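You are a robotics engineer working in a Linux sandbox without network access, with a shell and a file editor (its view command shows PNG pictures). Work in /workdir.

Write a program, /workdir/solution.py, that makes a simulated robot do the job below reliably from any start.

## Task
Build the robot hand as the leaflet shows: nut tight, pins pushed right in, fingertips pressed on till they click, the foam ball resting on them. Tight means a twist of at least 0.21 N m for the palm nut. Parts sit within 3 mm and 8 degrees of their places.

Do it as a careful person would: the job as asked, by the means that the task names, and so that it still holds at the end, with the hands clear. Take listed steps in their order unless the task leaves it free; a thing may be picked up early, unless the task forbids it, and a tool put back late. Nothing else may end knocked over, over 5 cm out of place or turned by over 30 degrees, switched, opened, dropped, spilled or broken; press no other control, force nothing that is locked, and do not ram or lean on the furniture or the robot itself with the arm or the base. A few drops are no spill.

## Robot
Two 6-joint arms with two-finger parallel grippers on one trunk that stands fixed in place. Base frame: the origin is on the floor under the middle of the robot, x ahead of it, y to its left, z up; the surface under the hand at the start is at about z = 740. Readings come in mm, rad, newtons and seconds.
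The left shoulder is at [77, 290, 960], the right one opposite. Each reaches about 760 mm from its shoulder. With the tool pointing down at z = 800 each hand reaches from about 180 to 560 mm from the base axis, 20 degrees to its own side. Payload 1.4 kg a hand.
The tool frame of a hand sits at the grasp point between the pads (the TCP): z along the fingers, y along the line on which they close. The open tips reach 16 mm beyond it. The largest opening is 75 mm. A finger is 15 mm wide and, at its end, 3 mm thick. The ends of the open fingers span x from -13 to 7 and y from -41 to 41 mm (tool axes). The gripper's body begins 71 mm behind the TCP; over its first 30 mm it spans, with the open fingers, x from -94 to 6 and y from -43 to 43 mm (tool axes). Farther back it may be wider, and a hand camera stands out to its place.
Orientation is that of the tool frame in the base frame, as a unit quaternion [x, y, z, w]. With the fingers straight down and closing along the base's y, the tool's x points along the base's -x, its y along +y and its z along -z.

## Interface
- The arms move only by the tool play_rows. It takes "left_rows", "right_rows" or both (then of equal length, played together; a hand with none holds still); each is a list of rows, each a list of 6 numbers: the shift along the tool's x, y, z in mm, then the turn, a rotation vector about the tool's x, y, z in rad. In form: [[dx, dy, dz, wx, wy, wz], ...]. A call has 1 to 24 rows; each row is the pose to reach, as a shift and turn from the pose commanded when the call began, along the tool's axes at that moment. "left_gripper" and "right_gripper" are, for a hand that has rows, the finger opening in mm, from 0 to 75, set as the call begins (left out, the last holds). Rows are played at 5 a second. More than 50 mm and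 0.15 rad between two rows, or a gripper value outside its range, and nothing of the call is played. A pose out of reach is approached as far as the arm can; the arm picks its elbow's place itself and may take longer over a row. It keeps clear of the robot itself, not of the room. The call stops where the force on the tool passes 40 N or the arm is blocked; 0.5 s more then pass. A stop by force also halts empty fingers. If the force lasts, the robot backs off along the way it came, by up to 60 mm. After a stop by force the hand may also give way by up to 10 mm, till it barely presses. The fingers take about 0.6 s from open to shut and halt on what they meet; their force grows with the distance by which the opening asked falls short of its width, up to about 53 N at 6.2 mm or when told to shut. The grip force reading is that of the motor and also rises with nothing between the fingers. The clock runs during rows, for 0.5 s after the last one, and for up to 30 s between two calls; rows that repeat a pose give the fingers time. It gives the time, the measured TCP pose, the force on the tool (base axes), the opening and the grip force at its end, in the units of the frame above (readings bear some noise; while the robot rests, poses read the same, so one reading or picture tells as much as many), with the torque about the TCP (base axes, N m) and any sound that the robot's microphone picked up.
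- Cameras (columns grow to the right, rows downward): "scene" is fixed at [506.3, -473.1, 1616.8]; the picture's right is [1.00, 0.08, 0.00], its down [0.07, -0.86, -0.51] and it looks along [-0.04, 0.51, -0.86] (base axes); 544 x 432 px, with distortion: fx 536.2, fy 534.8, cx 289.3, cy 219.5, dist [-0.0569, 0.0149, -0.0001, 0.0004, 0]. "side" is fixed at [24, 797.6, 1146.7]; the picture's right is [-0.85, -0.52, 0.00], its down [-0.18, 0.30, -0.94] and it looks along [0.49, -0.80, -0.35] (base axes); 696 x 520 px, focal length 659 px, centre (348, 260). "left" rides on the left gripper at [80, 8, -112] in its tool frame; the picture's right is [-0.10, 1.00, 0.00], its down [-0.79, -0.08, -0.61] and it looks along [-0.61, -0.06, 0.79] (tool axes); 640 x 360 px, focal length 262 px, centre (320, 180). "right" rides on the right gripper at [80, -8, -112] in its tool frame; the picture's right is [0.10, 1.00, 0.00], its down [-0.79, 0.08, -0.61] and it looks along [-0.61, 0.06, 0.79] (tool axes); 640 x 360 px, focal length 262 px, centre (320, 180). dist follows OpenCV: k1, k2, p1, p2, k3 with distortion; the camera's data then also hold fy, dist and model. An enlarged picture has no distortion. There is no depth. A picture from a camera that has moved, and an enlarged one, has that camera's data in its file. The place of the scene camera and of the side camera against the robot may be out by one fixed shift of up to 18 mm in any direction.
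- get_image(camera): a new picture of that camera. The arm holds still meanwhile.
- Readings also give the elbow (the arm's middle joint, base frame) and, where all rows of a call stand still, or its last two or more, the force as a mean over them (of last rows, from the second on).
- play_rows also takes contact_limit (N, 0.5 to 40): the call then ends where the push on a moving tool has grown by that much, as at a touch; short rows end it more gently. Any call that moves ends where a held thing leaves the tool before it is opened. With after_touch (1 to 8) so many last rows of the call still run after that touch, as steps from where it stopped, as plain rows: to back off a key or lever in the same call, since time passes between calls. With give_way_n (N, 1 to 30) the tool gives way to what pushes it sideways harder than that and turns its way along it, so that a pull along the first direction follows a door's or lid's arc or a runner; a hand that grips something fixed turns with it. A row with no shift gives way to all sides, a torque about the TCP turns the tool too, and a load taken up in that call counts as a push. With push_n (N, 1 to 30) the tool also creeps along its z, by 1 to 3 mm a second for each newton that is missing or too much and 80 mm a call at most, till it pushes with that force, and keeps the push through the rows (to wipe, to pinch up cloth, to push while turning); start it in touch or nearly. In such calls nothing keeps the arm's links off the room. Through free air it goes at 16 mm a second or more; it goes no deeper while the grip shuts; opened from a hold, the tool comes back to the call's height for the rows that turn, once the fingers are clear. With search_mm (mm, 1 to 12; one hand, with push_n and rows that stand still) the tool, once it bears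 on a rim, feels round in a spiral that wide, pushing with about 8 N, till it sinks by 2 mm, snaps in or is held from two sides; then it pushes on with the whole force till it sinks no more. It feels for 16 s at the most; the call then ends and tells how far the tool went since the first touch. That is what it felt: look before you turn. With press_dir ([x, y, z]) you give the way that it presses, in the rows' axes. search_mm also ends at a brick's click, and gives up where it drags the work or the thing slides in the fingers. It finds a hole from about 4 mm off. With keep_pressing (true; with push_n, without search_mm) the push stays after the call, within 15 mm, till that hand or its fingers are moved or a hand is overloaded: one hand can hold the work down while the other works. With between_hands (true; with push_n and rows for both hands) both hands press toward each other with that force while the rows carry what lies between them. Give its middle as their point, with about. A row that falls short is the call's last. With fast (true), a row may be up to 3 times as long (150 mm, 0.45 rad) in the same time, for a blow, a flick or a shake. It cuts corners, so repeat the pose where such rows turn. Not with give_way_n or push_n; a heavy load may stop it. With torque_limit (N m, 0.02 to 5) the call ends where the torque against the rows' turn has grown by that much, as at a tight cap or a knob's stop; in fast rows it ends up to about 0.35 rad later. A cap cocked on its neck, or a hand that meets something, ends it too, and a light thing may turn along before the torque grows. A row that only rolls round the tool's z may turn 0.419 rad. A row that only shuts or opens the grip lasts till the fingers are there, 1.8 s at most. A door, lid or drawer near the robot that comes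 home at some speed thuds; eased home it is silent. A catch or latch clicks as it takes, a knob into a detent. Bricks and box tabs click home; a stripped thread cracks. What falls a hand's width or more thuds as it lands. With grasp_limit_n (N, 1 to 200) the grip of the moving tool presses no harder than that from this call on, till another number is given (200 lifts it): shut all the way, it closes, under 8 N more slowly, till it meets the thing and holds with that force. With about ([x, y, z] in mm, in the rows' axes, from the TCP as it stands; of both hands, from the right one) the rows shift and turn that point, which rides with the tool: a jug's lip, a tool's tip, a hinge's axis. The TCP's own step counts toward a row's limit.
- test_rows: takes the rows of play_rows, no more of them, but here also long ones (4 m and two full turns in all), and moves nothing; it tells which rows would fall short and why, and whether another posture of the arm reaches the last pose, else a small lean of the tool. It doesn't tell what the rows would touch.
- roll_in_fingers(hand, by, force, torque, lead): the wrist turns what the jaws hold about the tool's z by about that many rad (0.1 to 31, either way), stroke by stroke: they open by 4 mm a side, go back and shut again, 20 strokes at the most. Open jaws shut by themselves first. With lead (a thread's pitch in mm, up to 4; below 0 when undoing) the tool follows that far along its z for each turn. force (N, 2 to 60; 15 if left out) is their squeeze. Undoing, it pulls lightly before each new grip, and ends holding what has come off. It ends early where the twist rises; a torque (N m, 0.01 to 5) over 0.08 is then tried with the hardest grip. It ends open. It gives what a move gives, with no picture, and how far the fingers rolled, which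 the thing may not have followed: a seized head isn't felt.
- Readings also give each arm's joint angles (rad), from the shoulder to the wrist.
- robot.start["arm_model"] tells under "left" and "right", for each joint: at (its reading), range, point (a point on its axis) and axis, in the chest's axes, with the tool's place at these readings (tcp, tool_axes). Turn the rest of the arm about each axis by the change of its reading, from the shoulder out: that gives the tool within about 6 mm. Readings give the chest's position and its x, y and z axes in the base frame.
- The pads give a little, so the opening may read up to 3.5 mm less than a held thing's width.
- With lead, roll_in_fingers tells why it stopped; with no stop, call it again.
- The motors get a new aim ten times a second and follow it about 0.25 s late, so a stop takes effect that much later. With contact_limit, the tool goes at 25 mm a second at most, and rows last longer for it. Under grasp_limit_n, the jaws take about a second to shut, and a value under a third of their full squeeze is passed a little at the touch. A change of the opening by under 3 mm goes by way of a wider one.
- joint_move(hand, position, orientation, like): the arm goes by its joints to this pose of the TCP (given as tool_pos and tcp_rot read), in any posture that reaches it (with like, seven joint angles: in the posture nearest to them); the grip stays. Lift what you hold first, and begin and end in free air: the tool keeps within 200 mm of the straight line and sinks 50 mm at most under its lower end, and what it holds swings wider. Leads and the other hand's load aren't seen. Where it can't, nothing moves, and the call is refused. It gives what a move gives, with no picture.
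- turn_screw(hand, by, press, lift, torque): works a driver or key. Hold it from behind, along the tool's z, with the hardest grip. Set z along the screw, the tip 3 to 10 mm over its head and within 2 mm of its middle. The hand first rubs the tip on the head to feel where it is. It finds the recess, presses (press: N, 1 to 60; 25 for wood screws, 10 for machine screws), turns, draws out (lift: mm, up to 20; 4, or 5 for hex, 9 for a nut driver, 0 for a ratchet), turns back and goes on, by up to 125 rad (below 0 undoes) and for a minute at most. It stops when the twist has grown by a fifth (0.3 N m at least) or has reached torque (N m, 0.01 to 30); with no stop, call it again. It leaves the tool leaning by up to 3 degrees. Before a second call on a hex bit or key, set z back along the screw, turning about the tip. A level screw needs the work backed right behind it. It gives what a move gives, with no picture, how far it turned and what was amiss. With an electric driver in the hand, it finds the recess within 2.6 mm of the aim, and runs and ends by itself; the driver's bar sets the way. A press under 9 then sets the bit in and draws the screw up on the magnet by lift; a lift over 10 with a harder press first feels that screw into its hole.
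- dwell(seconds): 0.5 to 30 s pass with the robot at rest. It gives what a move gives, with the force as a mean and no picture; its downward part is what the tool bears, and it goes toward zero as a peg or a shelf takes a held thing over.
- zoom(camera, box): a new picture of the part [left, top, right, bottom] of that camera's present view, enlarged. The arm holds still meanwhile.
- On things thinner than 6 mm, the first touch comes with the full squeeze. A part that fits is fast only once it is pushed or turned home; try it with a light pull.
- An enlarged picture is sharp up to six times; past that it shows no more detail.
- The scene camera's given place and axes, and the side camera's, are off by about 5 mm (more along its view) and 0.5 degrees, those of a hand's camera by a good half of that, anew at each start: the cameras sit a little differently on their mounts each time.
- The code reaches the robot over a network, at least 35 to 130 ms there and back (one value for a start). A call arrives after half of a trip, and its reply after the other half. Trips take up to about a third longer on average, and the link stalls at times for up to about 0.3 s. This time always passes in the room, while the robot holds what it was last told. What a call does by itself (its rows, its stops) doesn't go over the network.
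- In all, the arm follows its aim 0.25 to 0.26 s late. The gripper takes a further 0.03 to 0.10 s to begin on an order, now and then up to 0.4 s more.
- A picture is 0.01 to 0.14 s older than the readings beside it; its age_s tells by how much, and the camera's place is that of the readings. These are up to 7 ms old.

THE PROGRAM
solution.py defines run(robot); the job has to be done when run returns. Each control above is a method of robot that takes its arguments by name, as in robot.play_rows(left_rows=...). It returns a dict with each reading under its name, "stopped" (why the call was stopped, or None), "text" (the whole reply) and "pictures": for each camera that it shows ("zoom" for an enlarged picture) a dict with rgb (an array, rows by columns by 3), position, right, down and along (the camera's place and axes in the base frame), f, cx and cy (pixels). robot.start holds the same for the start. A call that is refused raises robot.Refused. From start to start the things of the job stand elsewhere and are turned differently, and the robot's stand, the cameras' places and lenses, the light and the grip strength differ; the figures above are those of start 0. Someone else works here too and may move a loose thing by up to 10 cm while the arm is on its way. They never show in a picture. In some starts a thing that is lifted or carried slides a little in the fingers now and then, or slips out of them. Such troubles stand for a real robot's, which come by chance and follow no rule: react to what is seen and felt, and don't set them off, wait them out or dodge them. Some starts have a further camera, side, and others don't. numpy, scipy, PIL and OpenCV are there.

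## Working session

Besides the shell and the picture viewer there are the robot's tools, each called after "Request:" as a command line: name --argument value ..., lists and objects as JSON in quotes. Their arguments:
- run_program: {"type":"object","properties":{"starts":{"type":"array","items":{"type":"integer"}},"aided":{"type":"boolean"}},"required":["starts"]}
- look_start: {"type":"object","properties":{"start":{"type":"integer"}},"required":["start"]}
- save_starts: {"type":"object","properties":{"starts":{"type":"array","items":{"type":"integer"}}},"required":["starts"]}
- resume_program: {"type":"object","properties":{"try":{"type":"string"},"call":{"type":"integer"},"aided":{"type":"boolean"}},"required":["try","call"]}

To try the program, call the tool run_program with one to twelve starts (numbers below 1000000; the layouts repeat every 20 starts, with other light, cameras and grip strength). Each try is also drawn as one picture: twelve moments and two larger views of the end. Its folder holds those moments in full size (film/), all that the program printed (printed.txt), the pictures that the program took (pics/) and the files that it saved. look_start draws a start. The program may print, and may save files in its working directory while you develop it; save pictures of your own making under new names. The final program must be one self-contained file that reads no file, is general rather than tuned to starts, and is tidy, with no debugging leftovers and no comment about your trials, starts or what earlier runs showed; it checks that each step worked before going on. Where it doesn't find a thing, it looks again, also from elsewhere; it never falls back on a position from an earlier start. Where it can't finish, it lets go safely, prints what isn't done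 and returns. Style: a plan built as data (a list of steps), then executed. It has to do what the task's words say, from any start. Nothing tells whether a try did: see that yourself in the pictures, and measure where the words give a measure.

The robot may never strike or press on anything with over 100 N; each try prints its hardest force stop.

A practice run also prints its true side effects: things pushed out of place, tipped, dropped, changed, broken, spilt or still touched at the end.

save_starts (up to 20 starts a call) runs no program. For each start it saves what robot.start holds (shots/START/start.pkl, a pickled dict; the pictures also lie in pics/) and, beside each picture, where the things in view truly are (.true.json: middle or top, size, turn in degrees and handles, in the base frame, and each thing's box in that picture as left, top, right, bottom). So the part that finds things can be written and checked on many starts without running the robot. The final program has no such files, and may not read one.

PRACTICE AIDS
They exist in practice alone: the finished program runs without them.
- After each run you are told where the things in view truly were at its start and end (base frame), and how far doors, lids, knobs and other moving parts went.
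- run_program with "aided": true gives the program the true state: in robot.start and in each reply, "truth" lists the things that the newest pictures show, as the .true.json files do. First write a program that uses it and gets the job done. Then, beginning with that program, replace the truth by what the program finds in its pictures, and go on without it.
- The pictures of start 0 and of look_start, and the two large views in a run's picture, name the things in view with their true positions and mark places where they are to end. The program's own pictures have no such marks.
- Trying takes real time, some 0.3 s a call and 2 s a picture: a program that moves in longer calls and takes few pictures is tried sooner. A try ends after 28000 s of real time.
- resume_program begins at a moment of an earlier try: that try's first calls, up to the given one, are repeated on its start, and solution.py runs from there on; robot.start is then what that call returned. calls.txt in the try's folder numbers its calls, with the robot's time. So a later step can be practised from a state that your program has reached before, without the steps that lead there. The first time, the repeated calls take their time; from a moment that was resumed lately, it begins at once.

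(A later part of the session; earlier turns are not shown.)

```bash
cd /workdir && cat src/j_*.py; cat tools/devlib.py; cat tools/dev.py; cat tools/ed.py; cat tools/log.sh
```

```text
# ---------------------------------------------------------------- where to build

ROUND = [turn(EZ * k * THIRD) for k in range(3)]
CUP, DECK, PALM, CRADLE = shift(23, 0, 30), shift(z=72), shift(z=8), shift(z=106.5)
SOCKET, EYELET = shift(53, 0, 7.2), shift(53, -15.4, 21) @ QUARTER @ FLAT


def site_costs(handler, places, yaws):
    """How awkward the job is with the wrist base at each place and yaw, and which parts are in the way there."""
    bench, arms = handler.bench, handler.arms
    decks = np.array([standing(*place, yaw) @ DECK for place in places for yaw in yaws])
    hand = np.vstack([PLATE.skin, *(carry(third @ SOCKET, FINGER.skin) for third in ROUND)])
    hull = gripper(40).skin(16)

    def seating(options, seat, out):
        homes, cramped = np.array([decks @ third @ seat for third in ROUND]), []
        for grasp in options:
            shape, tools = gripper(grasp.width + 9), (grasp.tool, shift(*out) @ grasp.tool)
            points = np.vstack([carry(T, hull) for T in tools])
            points = points[carry(homes[0, 0], points)[:, 2] < bench.board[2] + 5]
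            rear = (homes[:, :len(yaws), 0, :3] @ points.T).min(2, initial=0)
            cramped.append((homes[..., 0, 3] + np.tile(rear, len(places)) < bench.board[0] + 22)
                           | any(shape.distance(carry(inv(seat @ T), hand)).min() < 2 for T in tools))
        table = efforts(list(product(arms, options)), homes, homes[..., :3, :3] @ out)
        return np.where(cramped * len(arms), np.inf, table)

    def picking(part):
        radius, height = (72, 115) if part.kind in (MOTOR, PLATE, NUT) else (84, 200)
        source = handler.source(part)
        table = np.full((len(source.ways), len(places)), np.inf)
        for way, k in np.argwhere(source.efforts < 1):
            if k % 3 == 0 or part.kind.fold < 24:
                points = carry(source.poses[k] @ source.ways[way][1].tool, hull)
                clear = cdist(places, points[points[:, 2] < TABLE + height, :2]).min(1) > radius
                table[way, clear] = np.minimum(table[way, clear], max(source.efforts[way, k], source.cost(way)))
        table[:, cdist(places, carry(part.T, part.kind.skin)[:, :2]).min(1) < 76] = np.inf
        return table

    sockets = seating(FINGER.grasps, SOCKET, 54 * EZ)
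    fingers = np.array([(np.repeat(picking(f), len(yaws), 1)[:, None] + sockets).min(0) for f in bench.sort(FINGER)])
    hops = (sockets[:, :, None] + sockets[:, None]).min(0)
    fingers = np.minimum(fingers, (fingers[:, :, None] + hops).min(1) + DETOUR)
    costs = np.min([fingers[order, range(3)].sum(0) for order in permutations(range(3))], axis=0)
    costs += seating(PIN.grasps, EYELET, 58 * EZ).min(0).sum(0)
    costs += np.minimum(seating(CLAMPS, EYELET, FINGER.hover * EX).min(0), 3).sum(0) / 2
    strokes = efforts([(arm, NUT.grasps[0]) for arm in arms], decks[::len(yaws), None] @ PALM @ NUT.turns, (NUT.hover + 20) * EZ)
    sweep = np.isfinite(strokes).sum(2).max(0)
    blocked = {p: np.isinf(picking(p).min(0)) for p in bench.parts if p.kind not in (BASE, FINGER)}
    extra = np.where(sweep > 8, 0.15 * np.maximum(15 - sweep, 0), np.inf) + 0.2 * sum(blocked.values())
    return costs.reshape(len(places), -1) + extra[:, None], blocked


# ---------------------------------------------------------------- the job

@dataclass(eq=False)
class Step:
    """An action of the Builder. Most concern a named part of a kind, which has its seat on a named host."""
    text: str
    action: callable
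    name: str = None
    kind: Kind = None
    host: str = None
    seat: np.ndarray = None


class Builder(Handler):
    ATTEMPTS = 7

    def __init__(self, robot, plan):
        super().__init__(robot)
        self.todo, self.named = list(plan), {}

    def home(self, step):
        return self.named[step.host].T @ step.seat

    def wake(self, step):
        for arm in self.arms:
            arm.find_camera()
        view = self.overview()
        fit = find(view, BASE, BASE.rests, height=12)
        if fit.score > FOUND:
            self.scene = view.T = shift(z=TABLE - fit.T[2, 3]) @ view.T
        self.bench.discover(view, KINDS)
        self.bench.chart(view)

    def take_bearings(self, step):
        self.muster([BASE])
        base = self.named[BASE.name] = self.bench.base
        base.T = standing(*base.centre[:2], heading(base.T[:3, 0]))
        for arm in sorted(self.arms, key=lambda a: a not in self.out):
            self.calibrate(arm)

    def count_parts(self, step):
        self.muster(KINDS)

    def set_base(self, step):
        """Stands the wrist base where both arms can work all round it, and clears that place first."""
        self.muster(KINDS)
        bench, base = self.bench, self.bench.base
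        places = GRID[::7, ::7][bench.margin[::7, ::7] > 78]
        places = np.vstack([base.T[:2, 3], places[(places[:, 0] > 300) & (np.linalg.norm(places, axis=1) < 600)]])
        yaws = heading(base.T[:3, 0]) + np.arange(0, THIRD, 10 * DEG)
        costs, blocked = site_costs(self, places, yaws)
        costs += 0.001 * np.linalg.norm(places - places[0], axis=1)[:, None]
        costs[0, 0] -= 0.4
        place, yaw = np.unravel_index(costs.argmin(), costs.shape)
        site = standing(*places[place], yaws[yaw])
        for part in (p for p in blocked if blocked[p][place]):
            self.put_aside(part, balls(carry(site, Shape().round((82, 0), (82, 190)).skin(12)), 2))
        if place or yaw:
            self.put_down(self.fetch(base, lambda _: Site(self.ways(BASE.grasps), site @ BASE.turns, EZ * BASE.hover, bench.cloud(base))))

    def target(self, step, part):
        home, kind = self.home(step), step.kind
        return Site(self.ways(kind.grasps), home @ kind.turns, home[:3, 2] * (kind.depth + 30), self.bench.cloud(part))

    def cost(self, step, part):
        return transfer(self.source(part), self.target(step, part))[0]

    def others(self, step):
        return [s for s in self.todo if s is not step and s.kind is step.kind and s.action is step.action]

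    def choose(self, step):
        """The loose part for a step that leaves good ones for the like steps to come."""
        self.muster([step.kind])
        parts, steps = self.bench.sort(step.kind), [step, *self.others(step)]
        costs = np.minimum([[self.cost(s, part) for s in steps] for part in parts], 9)
        costs[:, 0] = [-99 if gap(part.T, self.home(step))[0] < 20 else 1.01 * cost for part, cost in zip(parts, costs[:, 0])]
        return parts[min(permutations(range(len(parts))), key=lambda order: costs[order, range(len(steps))].sum())[0]]

    def number_sockets(self, step):
        """Lets the socket that is easiest to reach come last, so that it can serve as a stop for the other fingers."""
        self.muster([FINGER])
        costs = [min(self.cost(s, part) for part in self.bench.sort(FINGER)) for s in self.todo if s.kind is FINGER]
        plate = self.named[PLATE.name]
        plate.T = plate.T @ ROUND[np.argmin(costs) - 2]

    def mount_finger(self, step):
        """Mounts a finger; if no one grasp serves, it is first stood in a free socket and gripped anew."""
        if step.name not in self.named and self.others(step):
            part = self.choose(step)
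            detours = {stop: self.cost(stop, part) + transfer(self.target(stop, part), self.target(step, part))[0]
                       for stop in self.others(step)}
            stop = min(detours, key=detours.get)
            if detours[stop] + DETOUR < self.cost(step, part):
                self.mount(stop, part)
                self.named.pop(stop.name).built = False
        self.mount(step)

    def mount(self, step, part=None):
        """Puts a part in its seat, and looks whether it is there."""
        if step.name not in self.named:
            part = part or self.choose(step)
            hold = self.fetch(part, partial(self.target, step))
            arm, tool = hold.arm, self.insert(hold, self.named[step.host], step.seat)
            part.T, part.built, arm.held, self.named[step.name] = arm.T @ arm.grip.T, True, None, part
            arm.back_off()
        if step.kind is not TIP and self.offset(step) > step.kind.stages[-1][1] + 1:
            self.named.pop(step.name).built = False
            raise Setback(f"the {step.name} is not in its seat")

    def offset(self, step):
        part = self.named[step.name]
        return self.inspect((self.out or self.arms)[0], part, nearest_like(part.kind, self.home(step), part.T))

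    def tighten(self, step):
        nut = self.named[step.name]
        source = self.source(nut, NUT.grasps[:1])
        ways = [way for way in range(len(source.ways)) if source.best(way)]
        if not ways:
            raise Setback("no hand gets at the nut")
        hold = source.best(max(ways, key=lambda way: np.isfinite(source.efforts[way]).sum()))
        self.reach_for(nut, replace(hold, opening=36))
        self.screw(hold.arm, nut, max((inv(self.home(step)) @ nut.T)[2, 3], 0))
        hold.arm.retreat = shift(z=hold.hover) @ hold.arm.T
        hold.arm.back_off()
        if self.offset(step) > 1.5:
            raise Setback("the nut is not down on the plate")

    def clamp(self, step):
        """Squeezes a pin right in, with one jaw on its head and one behind its socket."""
        pin = self.named[step.name]
        hold = Site(self.ways(CLAMPS), self.home(step)[None], EZ * FINGER.hover, self.bench.cloud(pin)).choice()
        if hold:
            self.reach_for(pin, replace(hold, opening=75))
            hold.arm.set_jaws(0)
            beyond = hold.arm.width + 1 - hold.grasp.width
            hold.arm.back_off()
            if abs(beyond) < 0.7:
                pin.T = nearest_like(PIN, self.home(step), pin.T)
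                return
        if self.offset(step) > 1:
            raise Setback(f"the {step.name} is not right in")

    def withdraw(self, step):
        for arm in self.arms:
            self.park(arm)

    def recover(self, setback):
        """Gets the hands clear and empty, and looks for what has gone astray."""
        for arm in self.arms:
            if arm.held and arm.width < 4:
                setback, arm.held = Astray("dropped", arm.held), None
                setback.part.T = arm.T
            arm.back_off()
        if isinstance(setback, Astray) and setback.part.built:
            self.search(self.bench.rediscover, setback.part.centre)
        elif isinstance(setback, Astray):
            self.bench.parts.remove(setback.part)
            self.muster([setback.part.kind], setback.part.centre)
        elif self.way:
            self.shunned.append(self.way)
        for arm in self.arms:
            if arm.held:
                self.put_aside(arm.held)

    def work(self):
        """Does the steps in turn, each again after a setback; gives the last setback if one cannot be done."""
        setback, attempts = None, 0
        while self.todo and attempts < self.ATTEMPTS:
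            try:
                if setback:
                    self.recover(setback)
                self.todo[0].action(self, self.todo[0])
                self.todo, self.shunned, setback, attempts = self.todo[1:], [], None, 0
            except (Setback, self.robot.Refused) as error:
                print(f"{self.todo[0].text}: {error}")
                setback, attempts = error, attempts + 1
        return setback


def make_plan():
    def mounting(name, kind, host, seat, action=Builder.mount):
        return Step(f"put the {name} on the {host}", action, name, kind, host, seat)

    thirds = list(zip(("first", "second", "third"), ROUND))
    nut = mounting(NUT.name, NUT, PLATE.name, PALM)
    pins = [mounting(f"{nth} pin", PIN, PLATE.name, third @ EYELET) for nth, third in thirds]
    return [
        Step("look over the table", Builder.wake),
        Step("take the arms' bearings", Builder.take_bearings),
        Step("count the parts", Builder.count_parts),
        Step("stand the wrist base within reach", Builder.set_base),
        Step("take the arms' bearings there", Builder.take_bearings),
        *(mounting(f"{nth} motor", MOTOR, BASE.name, third @ CUP) for nth, third in thirds),
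        mounting(PLATE.name, PLATE, BASE.name, DECK),
        nut,
        replace(nut, text="tighten the palm nut", action=Builder.tighten),
        Step("number the sockets", Builder.number_sockets),
        *(mounting(f"{nth} finger", FINGER, PLATE.name, third @ SOCKET, Builder.mount_finger) for nth, third in thirds),
        *(s for pin in pins for s in (pin, replace(pin, text=f"push the {pin.name} right in", action=Builder.clamp))),
        *(mounting(f"{nth} fingertip", TIP, f"{nth} finger", PEG) for nth, _ in thirds),
        mounting(BALL.name, BALL, PLATE.name, CRADLE),
        Step("take the hands away", Builder.withdraw),
    ]


def run(robot):
    builder = Builder(robot, make_plan())
    setback = builder.work()
    if builder.todo:
        for action in (builder.recover, builder.withdraw):
            with suppress(Setback, robot.Refused):
                action(setback)
        print("Not done: " + "; ".join(step.text for step in builder.todo))
    else:
        print("The hand is built.")
import glob,os
os.environ.setdefault('OMP_NUM_THREADS','1')
for _f in sorted(glob.glob('/workdir/src/[a-y]_*.py'))+['/workdir/tools/dev.py']:
    exec(compile(open(_f).read(),_f,'exec'))
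"""development helpers: exec'd after devlib in the same namespace"""
import pickle,time,os
from PIL import Image
np.set_printoptions(suppress=True,linewidth=200,precision=1)
def truth_parts(truth):
    out=[]
    for t in truth:
        c=t['centre']; n=t['name']; y=t['yaw']*DEG
        if 'base' in n: out.append(Part(BASE,standing(*c[:2],y+90*DEG)))
        elif 'plate' in n: out.append(Part(PLATE,standing(*c[:2],y+90*DEG)@shift(-11.3)))
        elif 'motor' in n: out.append(Part(MOTOR,standing(*c[:2])))
        elif 'nut' in n: out.append(Part(NUT,standing(*c[:2])))
        elif 'robot finger' in n: out.append(Part(FINGER,standing(*c[:2],y,795.4)@turn(-EY*2*DEG)@shift(9.2,0,-47.5)))
        elif 'pin' in n: out.append(Part(PIN,standing(*c[:2],y+90*DEG)@shift(-6)@PIN.rests[0]))
        elif 'fingertip' in n: out.append(Part(TIP,standing(*c[:2])))
        elif 'ball' in n: out.append(Part(BALL,standing(*c[:2])))
    return out
def rd(T):
    r=to_row(T); r[3:]/=DEG; return r
def overlay(view,shape,T,screens,up=1.5):
    im=cv2.resize(view.rgb,None,fx=up,fy=up,interpolation=cv2.INTER_CUBIC)
    tr=Trace(view,shape,T,screens,most=700)
    if len(tr.points):
        tr.seek(4); m,t=tr.misses(T,max(1,0.3*view.scale(T[:3,3])))
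        for p,tt in zip(tr.pixels,t): cv2.circle(im,tuple(np.round(((p+.5)*up-.5)*16).astype(int).tolist()),12,(0,255,0) if tt>.3 else (255,0,255),-1,cv2.LINE_AA,4)
    return im
FITS=[0]; LOGF=[None]
def dlog(*a):
    if LOGF[0] is None: LOGF[0]=open('dev.txt','w',buffering=1)
    print(*a,file=LOGF[0])
_measure=Bench.measure
KEEP=[True]
def measure(self,arm,view,parts,prior,*a,**k):
    f=_measure(self,arm,view,parts,prior,*a,**k); FITS[0]+=1
    part=parts[0]; shape=joined(parts); pts=carry(f.T,shape.points()); c=pts.mean(0)
    scr=self.screens(view,c,np.linalg.norm(pts-c,axis=1).max(),*parts)+[Shape().add(jaws(arm.width),arm.T)]
    if KEEP[0]:
        os.makedirs('fit',exist_ok=True); im=overlay(view,shape,f.T,scr); cv2.putText(im,f'{FITS[0]} {f.score:.2f}',(5,25),0,.8,(255,255,0),2); Image.fromarray(im).save(f'fit/{FITS[0]:03d}.jpg',quality=85)
        pickle.dump(dict(call=arm.robot.n,f=view.f,centre=view.centre,C=view.T,tool=arm.T,width=arm.width,held=arm.held,parts=parts,all=self.parts,prior=prior,fit=f,args=(a,k)),open(f'fit/{FITS[0]:03d}.pkl','wb'))
    d=carry(f.T,part.kind.middle)-carry(prior.T,part.kind.middle)
    dlog(f'  fit {FITS[0]} c{arm.robot.n} t={arm.reply["clock"]:.0f} {arm.side[0]} {part.kind.name}{"*" if part is arm.held else ""}{"+%d"%(len(parts)-1) if len(parts)>1 else ""} s={f.score:.2f} n={f.length:.0f} d={d} r={rd(f.T@inv(prior.T))[3:]} z={f.T[2,3]-TABLE:.1f} tilt={f.T[:2,2]/DEG}')
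    return f
Bench.measure=measure
import copyreg
KINDS_BY_NAME={k.name:k for k in (BASE,MOTOR,PLATE,NUT,FINGER,PIN,TIP,BALL)}
def _kind(n): return KINDS_BY_NAME[n]
copyreg.pickle(Kind,lambda k:(_kind,(k.name,)))
def _none(): return None
class Counting:
    def __init__(s,robot,n=0): s.r=robot; s.n=n; s.start=robot.start; s.Refused=robot.Refused; s.truth=None; s.pics=0; s.log=open('replies.txt','w',buffering=1); s.rec=open('replies.pkl','wb',buffering=0); pickle.dump(robot.start,s.rec)
    def __reduce__(s): return (_none,())
    def __getattr__(s,name):
        f=getattr(s.r,name)
        def call(**k):
            s.n+=1; r=f(**k); s.truth=r.get('truth',s.truth); s.pics+=bool(r.get('pictures'))
            extra={a:b for a,b in r.items() if not a.startswith(('left_','right_','chest')) and a not in('stopped','text','clock','pictures','truth','taken') and 'stop' not in a and 'joints allow' not in a and 'of its own' not in a}
            if extra or r.get('stopped'): dlog('   call',s.n,name,r.get('stopped'),extra)
            print(f'#{s.n} {name}',r['text'],file=s.log)
            pickle.dump((name,k,{**r,'pictures':{c:{**p,'rgb':cv2.imencode('.png',np.uint8(p['rgb']))[1]} for c,p in r.get('pictures',{}).items()}}),s.rec)
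            if r.get('clock',0)>LIMIT[0]: print('TIME LIMIT'); raise Enough
            return r
        return call
LIMIT=[2000]
def save(w,tag):
    pickle.dump((w,w.robot.n,w.robot.start),open(f'state_{w.robot.n}.pkl','wb')); dlog('=== saved',tag,w.robot.n)
def load(robot,path):
    w,n,start=pickle.load(open('/workdir/runs/'+path,'rb')); w.robot=Counting(robot,n); w.robot.start=start
    for a in w.arms: a.robot=w.robot
    plan=make_plan(); w.todo=plan[[s.text for s in plan].index(w.todo[0].text):]
    return w
def _logged(cls,name,text):
    f=getattr(cls,name)
    def g(self,*a,**k):
        r=f(self,*a,**k); dlog(' ',name,text(self,r,*a)); return r
    setattr(cls,name,g)
def _hold(h): return f'{h.arm.side[0]} lean {np.sqrt(h.grasp.cost)/DEG:.0f} open {h.opening:.0f} cost {h.cost:.2f}'
_logged(Handler,'pick',lambda s,r,p,h:f'{p.kind.name} {_hold(h)} w={h.arm.width} at {h.T[:2,3]}')
_logged(Handler,'put_down',lambda s,r,h:f'{_hold(h)} at {h.T[:2,3]} yaw {heading(h.T[:3,0])/DEG:.0f}')
_logged(Handler,'insert',lambda s,r,h,*a:f'{_hold(h)} off={(h.arm.T-r)[:3,3]} load={h.arm.load[:3]} F={h.arm.reply[h.arm.side+"_wrist_force"]}')
_logged(Handler,'press',lambda s,r,a,tool,out,aim,least:f'c{a.robot.n} aim {aim} {r} at {(a.T-tool)[:3,3]@out:.1f} side={np.cross(out,np.cross((a.T-tool)[:3,3],out))} push {np.linalg.norm(a.load):.1f} F={a.reply[a.side+"_wrist_force"]}')
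_logged(Scout,'inspect',lambda s,r,a,p,h:f'{p.kind.name} {r:.2f}')
_route=route
def route(arm,goal,shape,cloud,*a):
    p=_route(arm,goal,shape,cloud,*a); rm=[room(arm,shape,arm.true(q),cloud) for q in p]
    if min(rm)<min(8,rm[0]-2,rm[-1]-2): dlog('   tight route',np.round(rm).astype(int).tolist())
    return p
class Enough(Exception): pass
def dev_run(robot,state=None,until=None):
    import traceback
    w=load(robot,state) if state else Builder(Counting(robot),make_plan())
    t0=time.process_time()
    class Todo(list):
        def __reduce__(s): return (list,(list(s),))
        def __getitem__(s,i):
            r=list.__getitem__(s,i)
            if isinstance(i,slice):
                w.todo=Todo(r); save(w,f'after {list.__getitem__(s,0).text} t={max(a.reply["clock"] for a in w.arms):.0f} cpu={time.process_time()-t0:.0f}')
                if until and until in list.__getitem__(s,0).text: raise Enough
                return w.todo
            return r
    w.todo=Todo(w.todo); rec=Builder.recover
    def recover(self,sb): dlog('!!! setback',sb,' < '.join(f.name for f in traceback.extract_tb(sb.__traceback__)[::-1])); return rec(self,sb)
    Builder.recover=recover
    try: sb=w.work()
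    except Enough: return
    if w.todo:
        print('FAILED at',w.todo[0].text)
        for action in (w.recover,w.withdraw):
            with suppress(Setback,robot.Refused): action(sb)
    else: print('built')
def sub(path,old,new,count=1):
    path=path if '/' in path else [f for f in __import__('glob').glob('/workdir/src/*.py') if f.split('/')[-1].startswith(path)][0]
    s=open(path).read(); assert s.count(old)>=1,('missing',old[:70]); assert count!=1 or s.count(old)==1,('many',old[:70])
    open(path,'w').write(s.replace(old,new))
#!/bin/bash
# compact view of a run's log: of several fits to one picture only the best is shown
python - "$@" <<'PY'
import sys,re
out=[]
for l in open(f'/workdir/runs/{sys.argv[1]}/dev.txt'):
    m=re.match(r'  fit \d+ (c\d+) t=\d+ . (.*) s=([\d.]+)',l)
    if m and out and out[-1][0]==m.group(1,2):
        if float(m[3])>out[-1][1]: out[-1]=(m.group(1,2),float(m[3]),l)
    else: out.append((m and m.group(1,2),m and float(m[3]),l))
for o in out: print(re.sub(r'  +',' ',o[2].rstrip()).replace('[ ','[').replace(' ]',']')[:170])
PY
```

```bash
cd /workdir && cat tools/dry.py tools/dryall.sh; ls v/bench_*.pkl | wc -l; cat tools/feas.py | head -60
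```

```text
"""kinematic dry run of the plan: perfect arm, perfect sight"""
import sys; sys.path.insert(0,'/workdir/tools')
import devlib
from feas import *
class Fake:
    class Refused(Exception): pass
    def __init__(s,k): s.start=Rb(k).start; s.r=dict(s.start); s.n=0; s.rows=0; s.turned=0; s.looks=0; s.cmd={}
    def play_rows(s,**k):
        s.n+=1; r=s.r=dict(s.r); r['stopped']=None; r['text']=r['heard']='click'
        side='left' if 'left_rows' in k else 'right'; s.rows+=len(k[side+'_rows'])
        T=s.cmd[side]=s.cmd.get(side,pose(Rotation.from_quat(r[side+'_tcp_rot']).as_matrix(),r[side+'_tool_pos']))@from_row(np.array(k[side+'_rows'][-1]))
        arm=s.w.arms[side=='right']; q=arm.chain.inverse(T); S=T
        if np.isnan(q).any() or (q<arm.chain.low).any() or (q>arm.chain.high).any(): print('   command out of reach',q.round(2).tolist(),s.w.todo[0].text)
        q0=q
        for _ in range(6): q0=q-arm.strain(q0,arm.load)
        T=arm.chain.forward(q0)
        if gap(S,T)[1]>.2: print('   lag',gap(S,T))
        r[side+'_tcp_rot']=Rotation.from_matrix(T[:3,:3]).as_quat(); r[side+'_tool_pos']=T[:3,3]; r['clock']=s.rows*.2+s.n*.6
        g=k.get(side+'_gripper')
        if g is not None: r[side+'_grip_width']=g if g else s.w.way[1].width-1
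        if 'torque_limit' in k: s.turned+=.14*len(k[side+'_rows'])
        r[side+'_torque']=[0,0,0.6 if s.turned>10 else 0.05]
        return r
def look(self,centre=None,radius=None): self.robot.looks=getattr(self.robot,'looks',0)+1; return None
Arm.look=look
Bench.measure=lambda self,arm,view,parts,prior,*a,**k:Fit(prior.T,prior.doubt,.9,100)
Scout.calibrate=lambda s,a:None
def dry(k,verbose=False,bench=None):
    r=Fake(k); w=r.w=Builder(r,make_plan()); w.todo=w.todo[1:]
    w.bench=bench or pickle.load(open(f'/workdir/v/bench_{k}.pkl','rb'))
    devlib.LOGF[0]=sys.stdout if verbose else open(f'/workdir/v/dry_{k}.txt','w')
    w.ATTEMPTS=1
    t0=time.time(); sb=w.work()
    print(k,'left',len(w.todo),'calls',r.n,'looks',r.looks,'t',round(r.r['clock']),'cpu',round(time.time()-t0),flush=True)
    w.robot=None
    for a in w.arms: a.robot=None
    pickle.dump(w,open(f'/workdir/v/end_{k}.pkl','wb'))
    if sb: import traceback; print('   ',' < '.join(f.name for f in traceback.extract_tb(sb.__traceback__)[::-1]))
if __name__=='__main__':
    for k in sys.argv[1:]: dry(int(k),len(sys.argv)==2)
cd /workdir; ks=($(ls v/bench_*.pkl | sed 's/[^0-9]//g' | sort -n)); n=${#ks[@]}
(python tools/dry.py ${ks[@]:0:n/2} > v/d1.txt 2>&1 & python tools/dry.py ${ks[@]:n/2} > v/d2.txt 2>&1; wait); cat v/d1.txt v/d2.txt | grep -v '^ *[~^]*$' | cut -c1-150 | uniq -c | tail -${1:-60}
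20
import sys; sys.path.insert(0,'/workdir/tools')
from devlib import *
class Rb:
    def __init__(s,k): s.start=pickle.load(open(f'/workdir/shots/{k}/start.pkl','rb'))
import json,glob
def truth(k):
    seen={}
    for f in glob.glob(f'/workdir/shots/{k}/pics/*.true.json'):
        d=json.load(open(f)); d=d if isinstance(d,list) else d.get('things',d)
        for t in d:
            c=t.get('centre',t.get('middle')); t['centre']=c; t['yaw']=t.get('yaw',t.get('turn')); seen[t['name'],tuple(c)]=t
    return sorted(seen.values(),key=lambda t:'base' not in t['name'])
def table(arms,kind,poses,out):
    return np.array([[np.where(np.minimum(a.slack(poses@g.tool),a.slack(poses@shift(z=out)@g.tool))>0.05,g.cost,np.inf) for g in kind.grasps] for a in arms]).reshape(-1,*poses.shape[:-2])
```

```bash
cd /workdir && for d in runs/02[12]_start*/; do echo "== $d"; grep -h '!!!' $d/dev.txt | cut -c1-150 | head -12; done
```

```text
== runs/021_start0/
!!! setback the pin is not where it was sight < reach_for < pick < g < fetch < mount < work
!!! setback the third pin is not right in clamp < work
!!! setback the fingertip does not go in insert < g < mount < work
!!! setback the right arm stopped in row 2 (right hand): the arm was blocked; the commanded pose is now the measured one play < follow < glide < click
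!!! setback the hand that is being built is not where it was locate < inspect < g < offset < mount < work
!!! setback the hand that is being built is not where it was locate < inspect < g < offset < mount < work
!!! setback the hand that is being built is not where it was locate < inspect < g < offset < mount < work
!!! setback the hand that is being built is not where it was locate < inspect < g < offset < mount < work
!!! setback the hand that is being built is not where it was locate < inspect < g < offset < mount < work
== runs/022_start24/
!!! setback the fingertip does not go in insert < g < mount < work
== runs/022_start29/
!!! setback the motor does not go in insert < g < mount < work
!!! setback no grasp takes the motor to its place fetch < mount < work
!!! setback no grasp takes the motor to its place fetch < mount < work
!!! setback no grasp takes the motor to its place fetch < mount < work
!!! setback no grasp takes the motor to its place fetch < mount < work
!!! setback no grasp takes the motor to its place fetch < mount < work
!!! setback no grasp takes the motor to its place fetch < mount < work
!!! setback no grasp takes the motor to its place fetch < mount < work
== runs/022_start32/
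!!! setback the finger does not go in insert < g < mount < mount_finger < work
!!! setback no way to put the finger aside put_aside < recover < recover < work
!!! setback no way to put the finger aside put_aside < recover < recover < work
!!! setback no way to put the finger aside put_aside < recover < recover < work
!!! setback no way to put the finger aside put_aside < recover < recover < work
!!! setback no way to put the finger aside put_aside < recover < recover < work
!!! setback no way to put the finger aside put_aside < recover < recover < work
== runs/022_start33/
!!! setback the left arm stopped in row 3 (left hand): the held thing left the tool; the commanded pose is now the measured one play < sweep < fly < t
!!! setback the palm nut does not come up pick < g < fetch < mount < work
!!! setback the palm nut does not come up pick < g < fetch < mount < work
!!! setback the palm nut does not come up pick < g < fetch < mount < work
!!! setback the finger does not come up pick < g < fetch < mount < mount_finger < work
!!! setback the right arm stopped in row 10 (right hand): the held thing left the tool; the commanded pose is now the measured one play < sweep < fly 
!!! setback the left arm fell short play < sweep < fly < travel < put_down < g < fetch < mount < work
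== runs/022_start34/
!!! setback the pin is not where it was sight < reach_for < pick < g < put_aside < set_base < work
!!! setback the left arm stopped in row 9 (left hand): the held thing left the tool; the commanded pose is now the measured one play < sweep < fly < t
!!! setback the motor does not go in insert < g < mount < work
!!! setback the finger does not come up pick < g < fetch < mount < mount_finger < work
!!! setback the finger does not come up pick < g < fetch < mount < mount_finger < work
== runs/022_start35/
!!! setback the motor is not where it was sight < reach_for < pick < g < fetch < mount < work
!!! setback the left arm fell short play < follow < glide < push_home < insert < g < mount < work
!!! setback the finger does not sit right in the jaws check_grip < insert < g < mount < mount_finger < work
!!! setback the finger is not where it was sight < reach_for < pick < g < fetch < mount < mount_finger < work
!!! setback not to be found: finger muster < recover < recover < work
!!! setback not to be found: finger muster < choose < mount_finger < work
!!! setback not to be found: finger muster < choose < mount_finger < work
!!! setback not to be found: finger muster < choose < mount_finger < work
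!!! setback the finger does not go in insert < g < mount < mount_finger < work
== runs/022_start36/
!!! setback the finger does not come up pick < g < fetch < mount < mount_finger < work
!!! setback the hand that is being built is not where it was locate < insert < g < mount < mount_finger < work
!!! setback the finger is not where it was sight < reach_for < pick < g < fetch < mount < mount_finger < work
!!! setback not to be found: finger muster < recover < recover < work
!!! setback not to be found: finger muster < choose < mount < mount_finger < work
!!! setback not to be found: finger muster < choose < mount < mount_finger < work
!!! setback not to be found: finger muster < choose < mount < mount_finger < work
!!! setback not to be found: finger muster < choose < mount < mount_finger < work
== runs/022_start37/
!!! setback the motor does not go in insert < g < mount < work
!!! setback the motor does not come up pick < g < fetch < mount < work
!!! setback the motor does not come up pick < g < fetch < mount < work
!!! setback the palm nut is not where it was sight < reach_for < pick < g < fetch < mount < work
!!! setback the palm nut does not come up pick < g < fetch < mount < work
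!!! setback the palm nut does not come up pick < g < fetch < mount < work
!!! setback the palm nut does not come up pick < g < fetch < mount < work
!!! setback the palm nut does not come up pick < g < fetch < mount < work
!!! setback the palm nut does not come up pick < g < fetch < mount < work
!!! setback the palm nut does not come up pick < g < fetch < mount < work
== runs/022_start38/
== runs/022_start39/
!!! setback the motor is not where it was sight < reach_for < pick < g < fetch < mount < work
!!! setback the left arm stopped in row 14 (left hand): the held thing left the tool; the commanded pose is now the measured one play < sweep < fly < 
!!! setback not to be found: palm nut muster < recover < recover < work
!!! setback not to be found: palm nut muster < choose < mount < work
!!! setback not to be found: palm nut muster < choose < mount < work
!!! setback not to be found: palm nut muster < choose < mount < work
!!! setback not to be found: palm nut muster < choose < mount < work
!!! setback not to be found: palm nut muster < choose < mount < work
```

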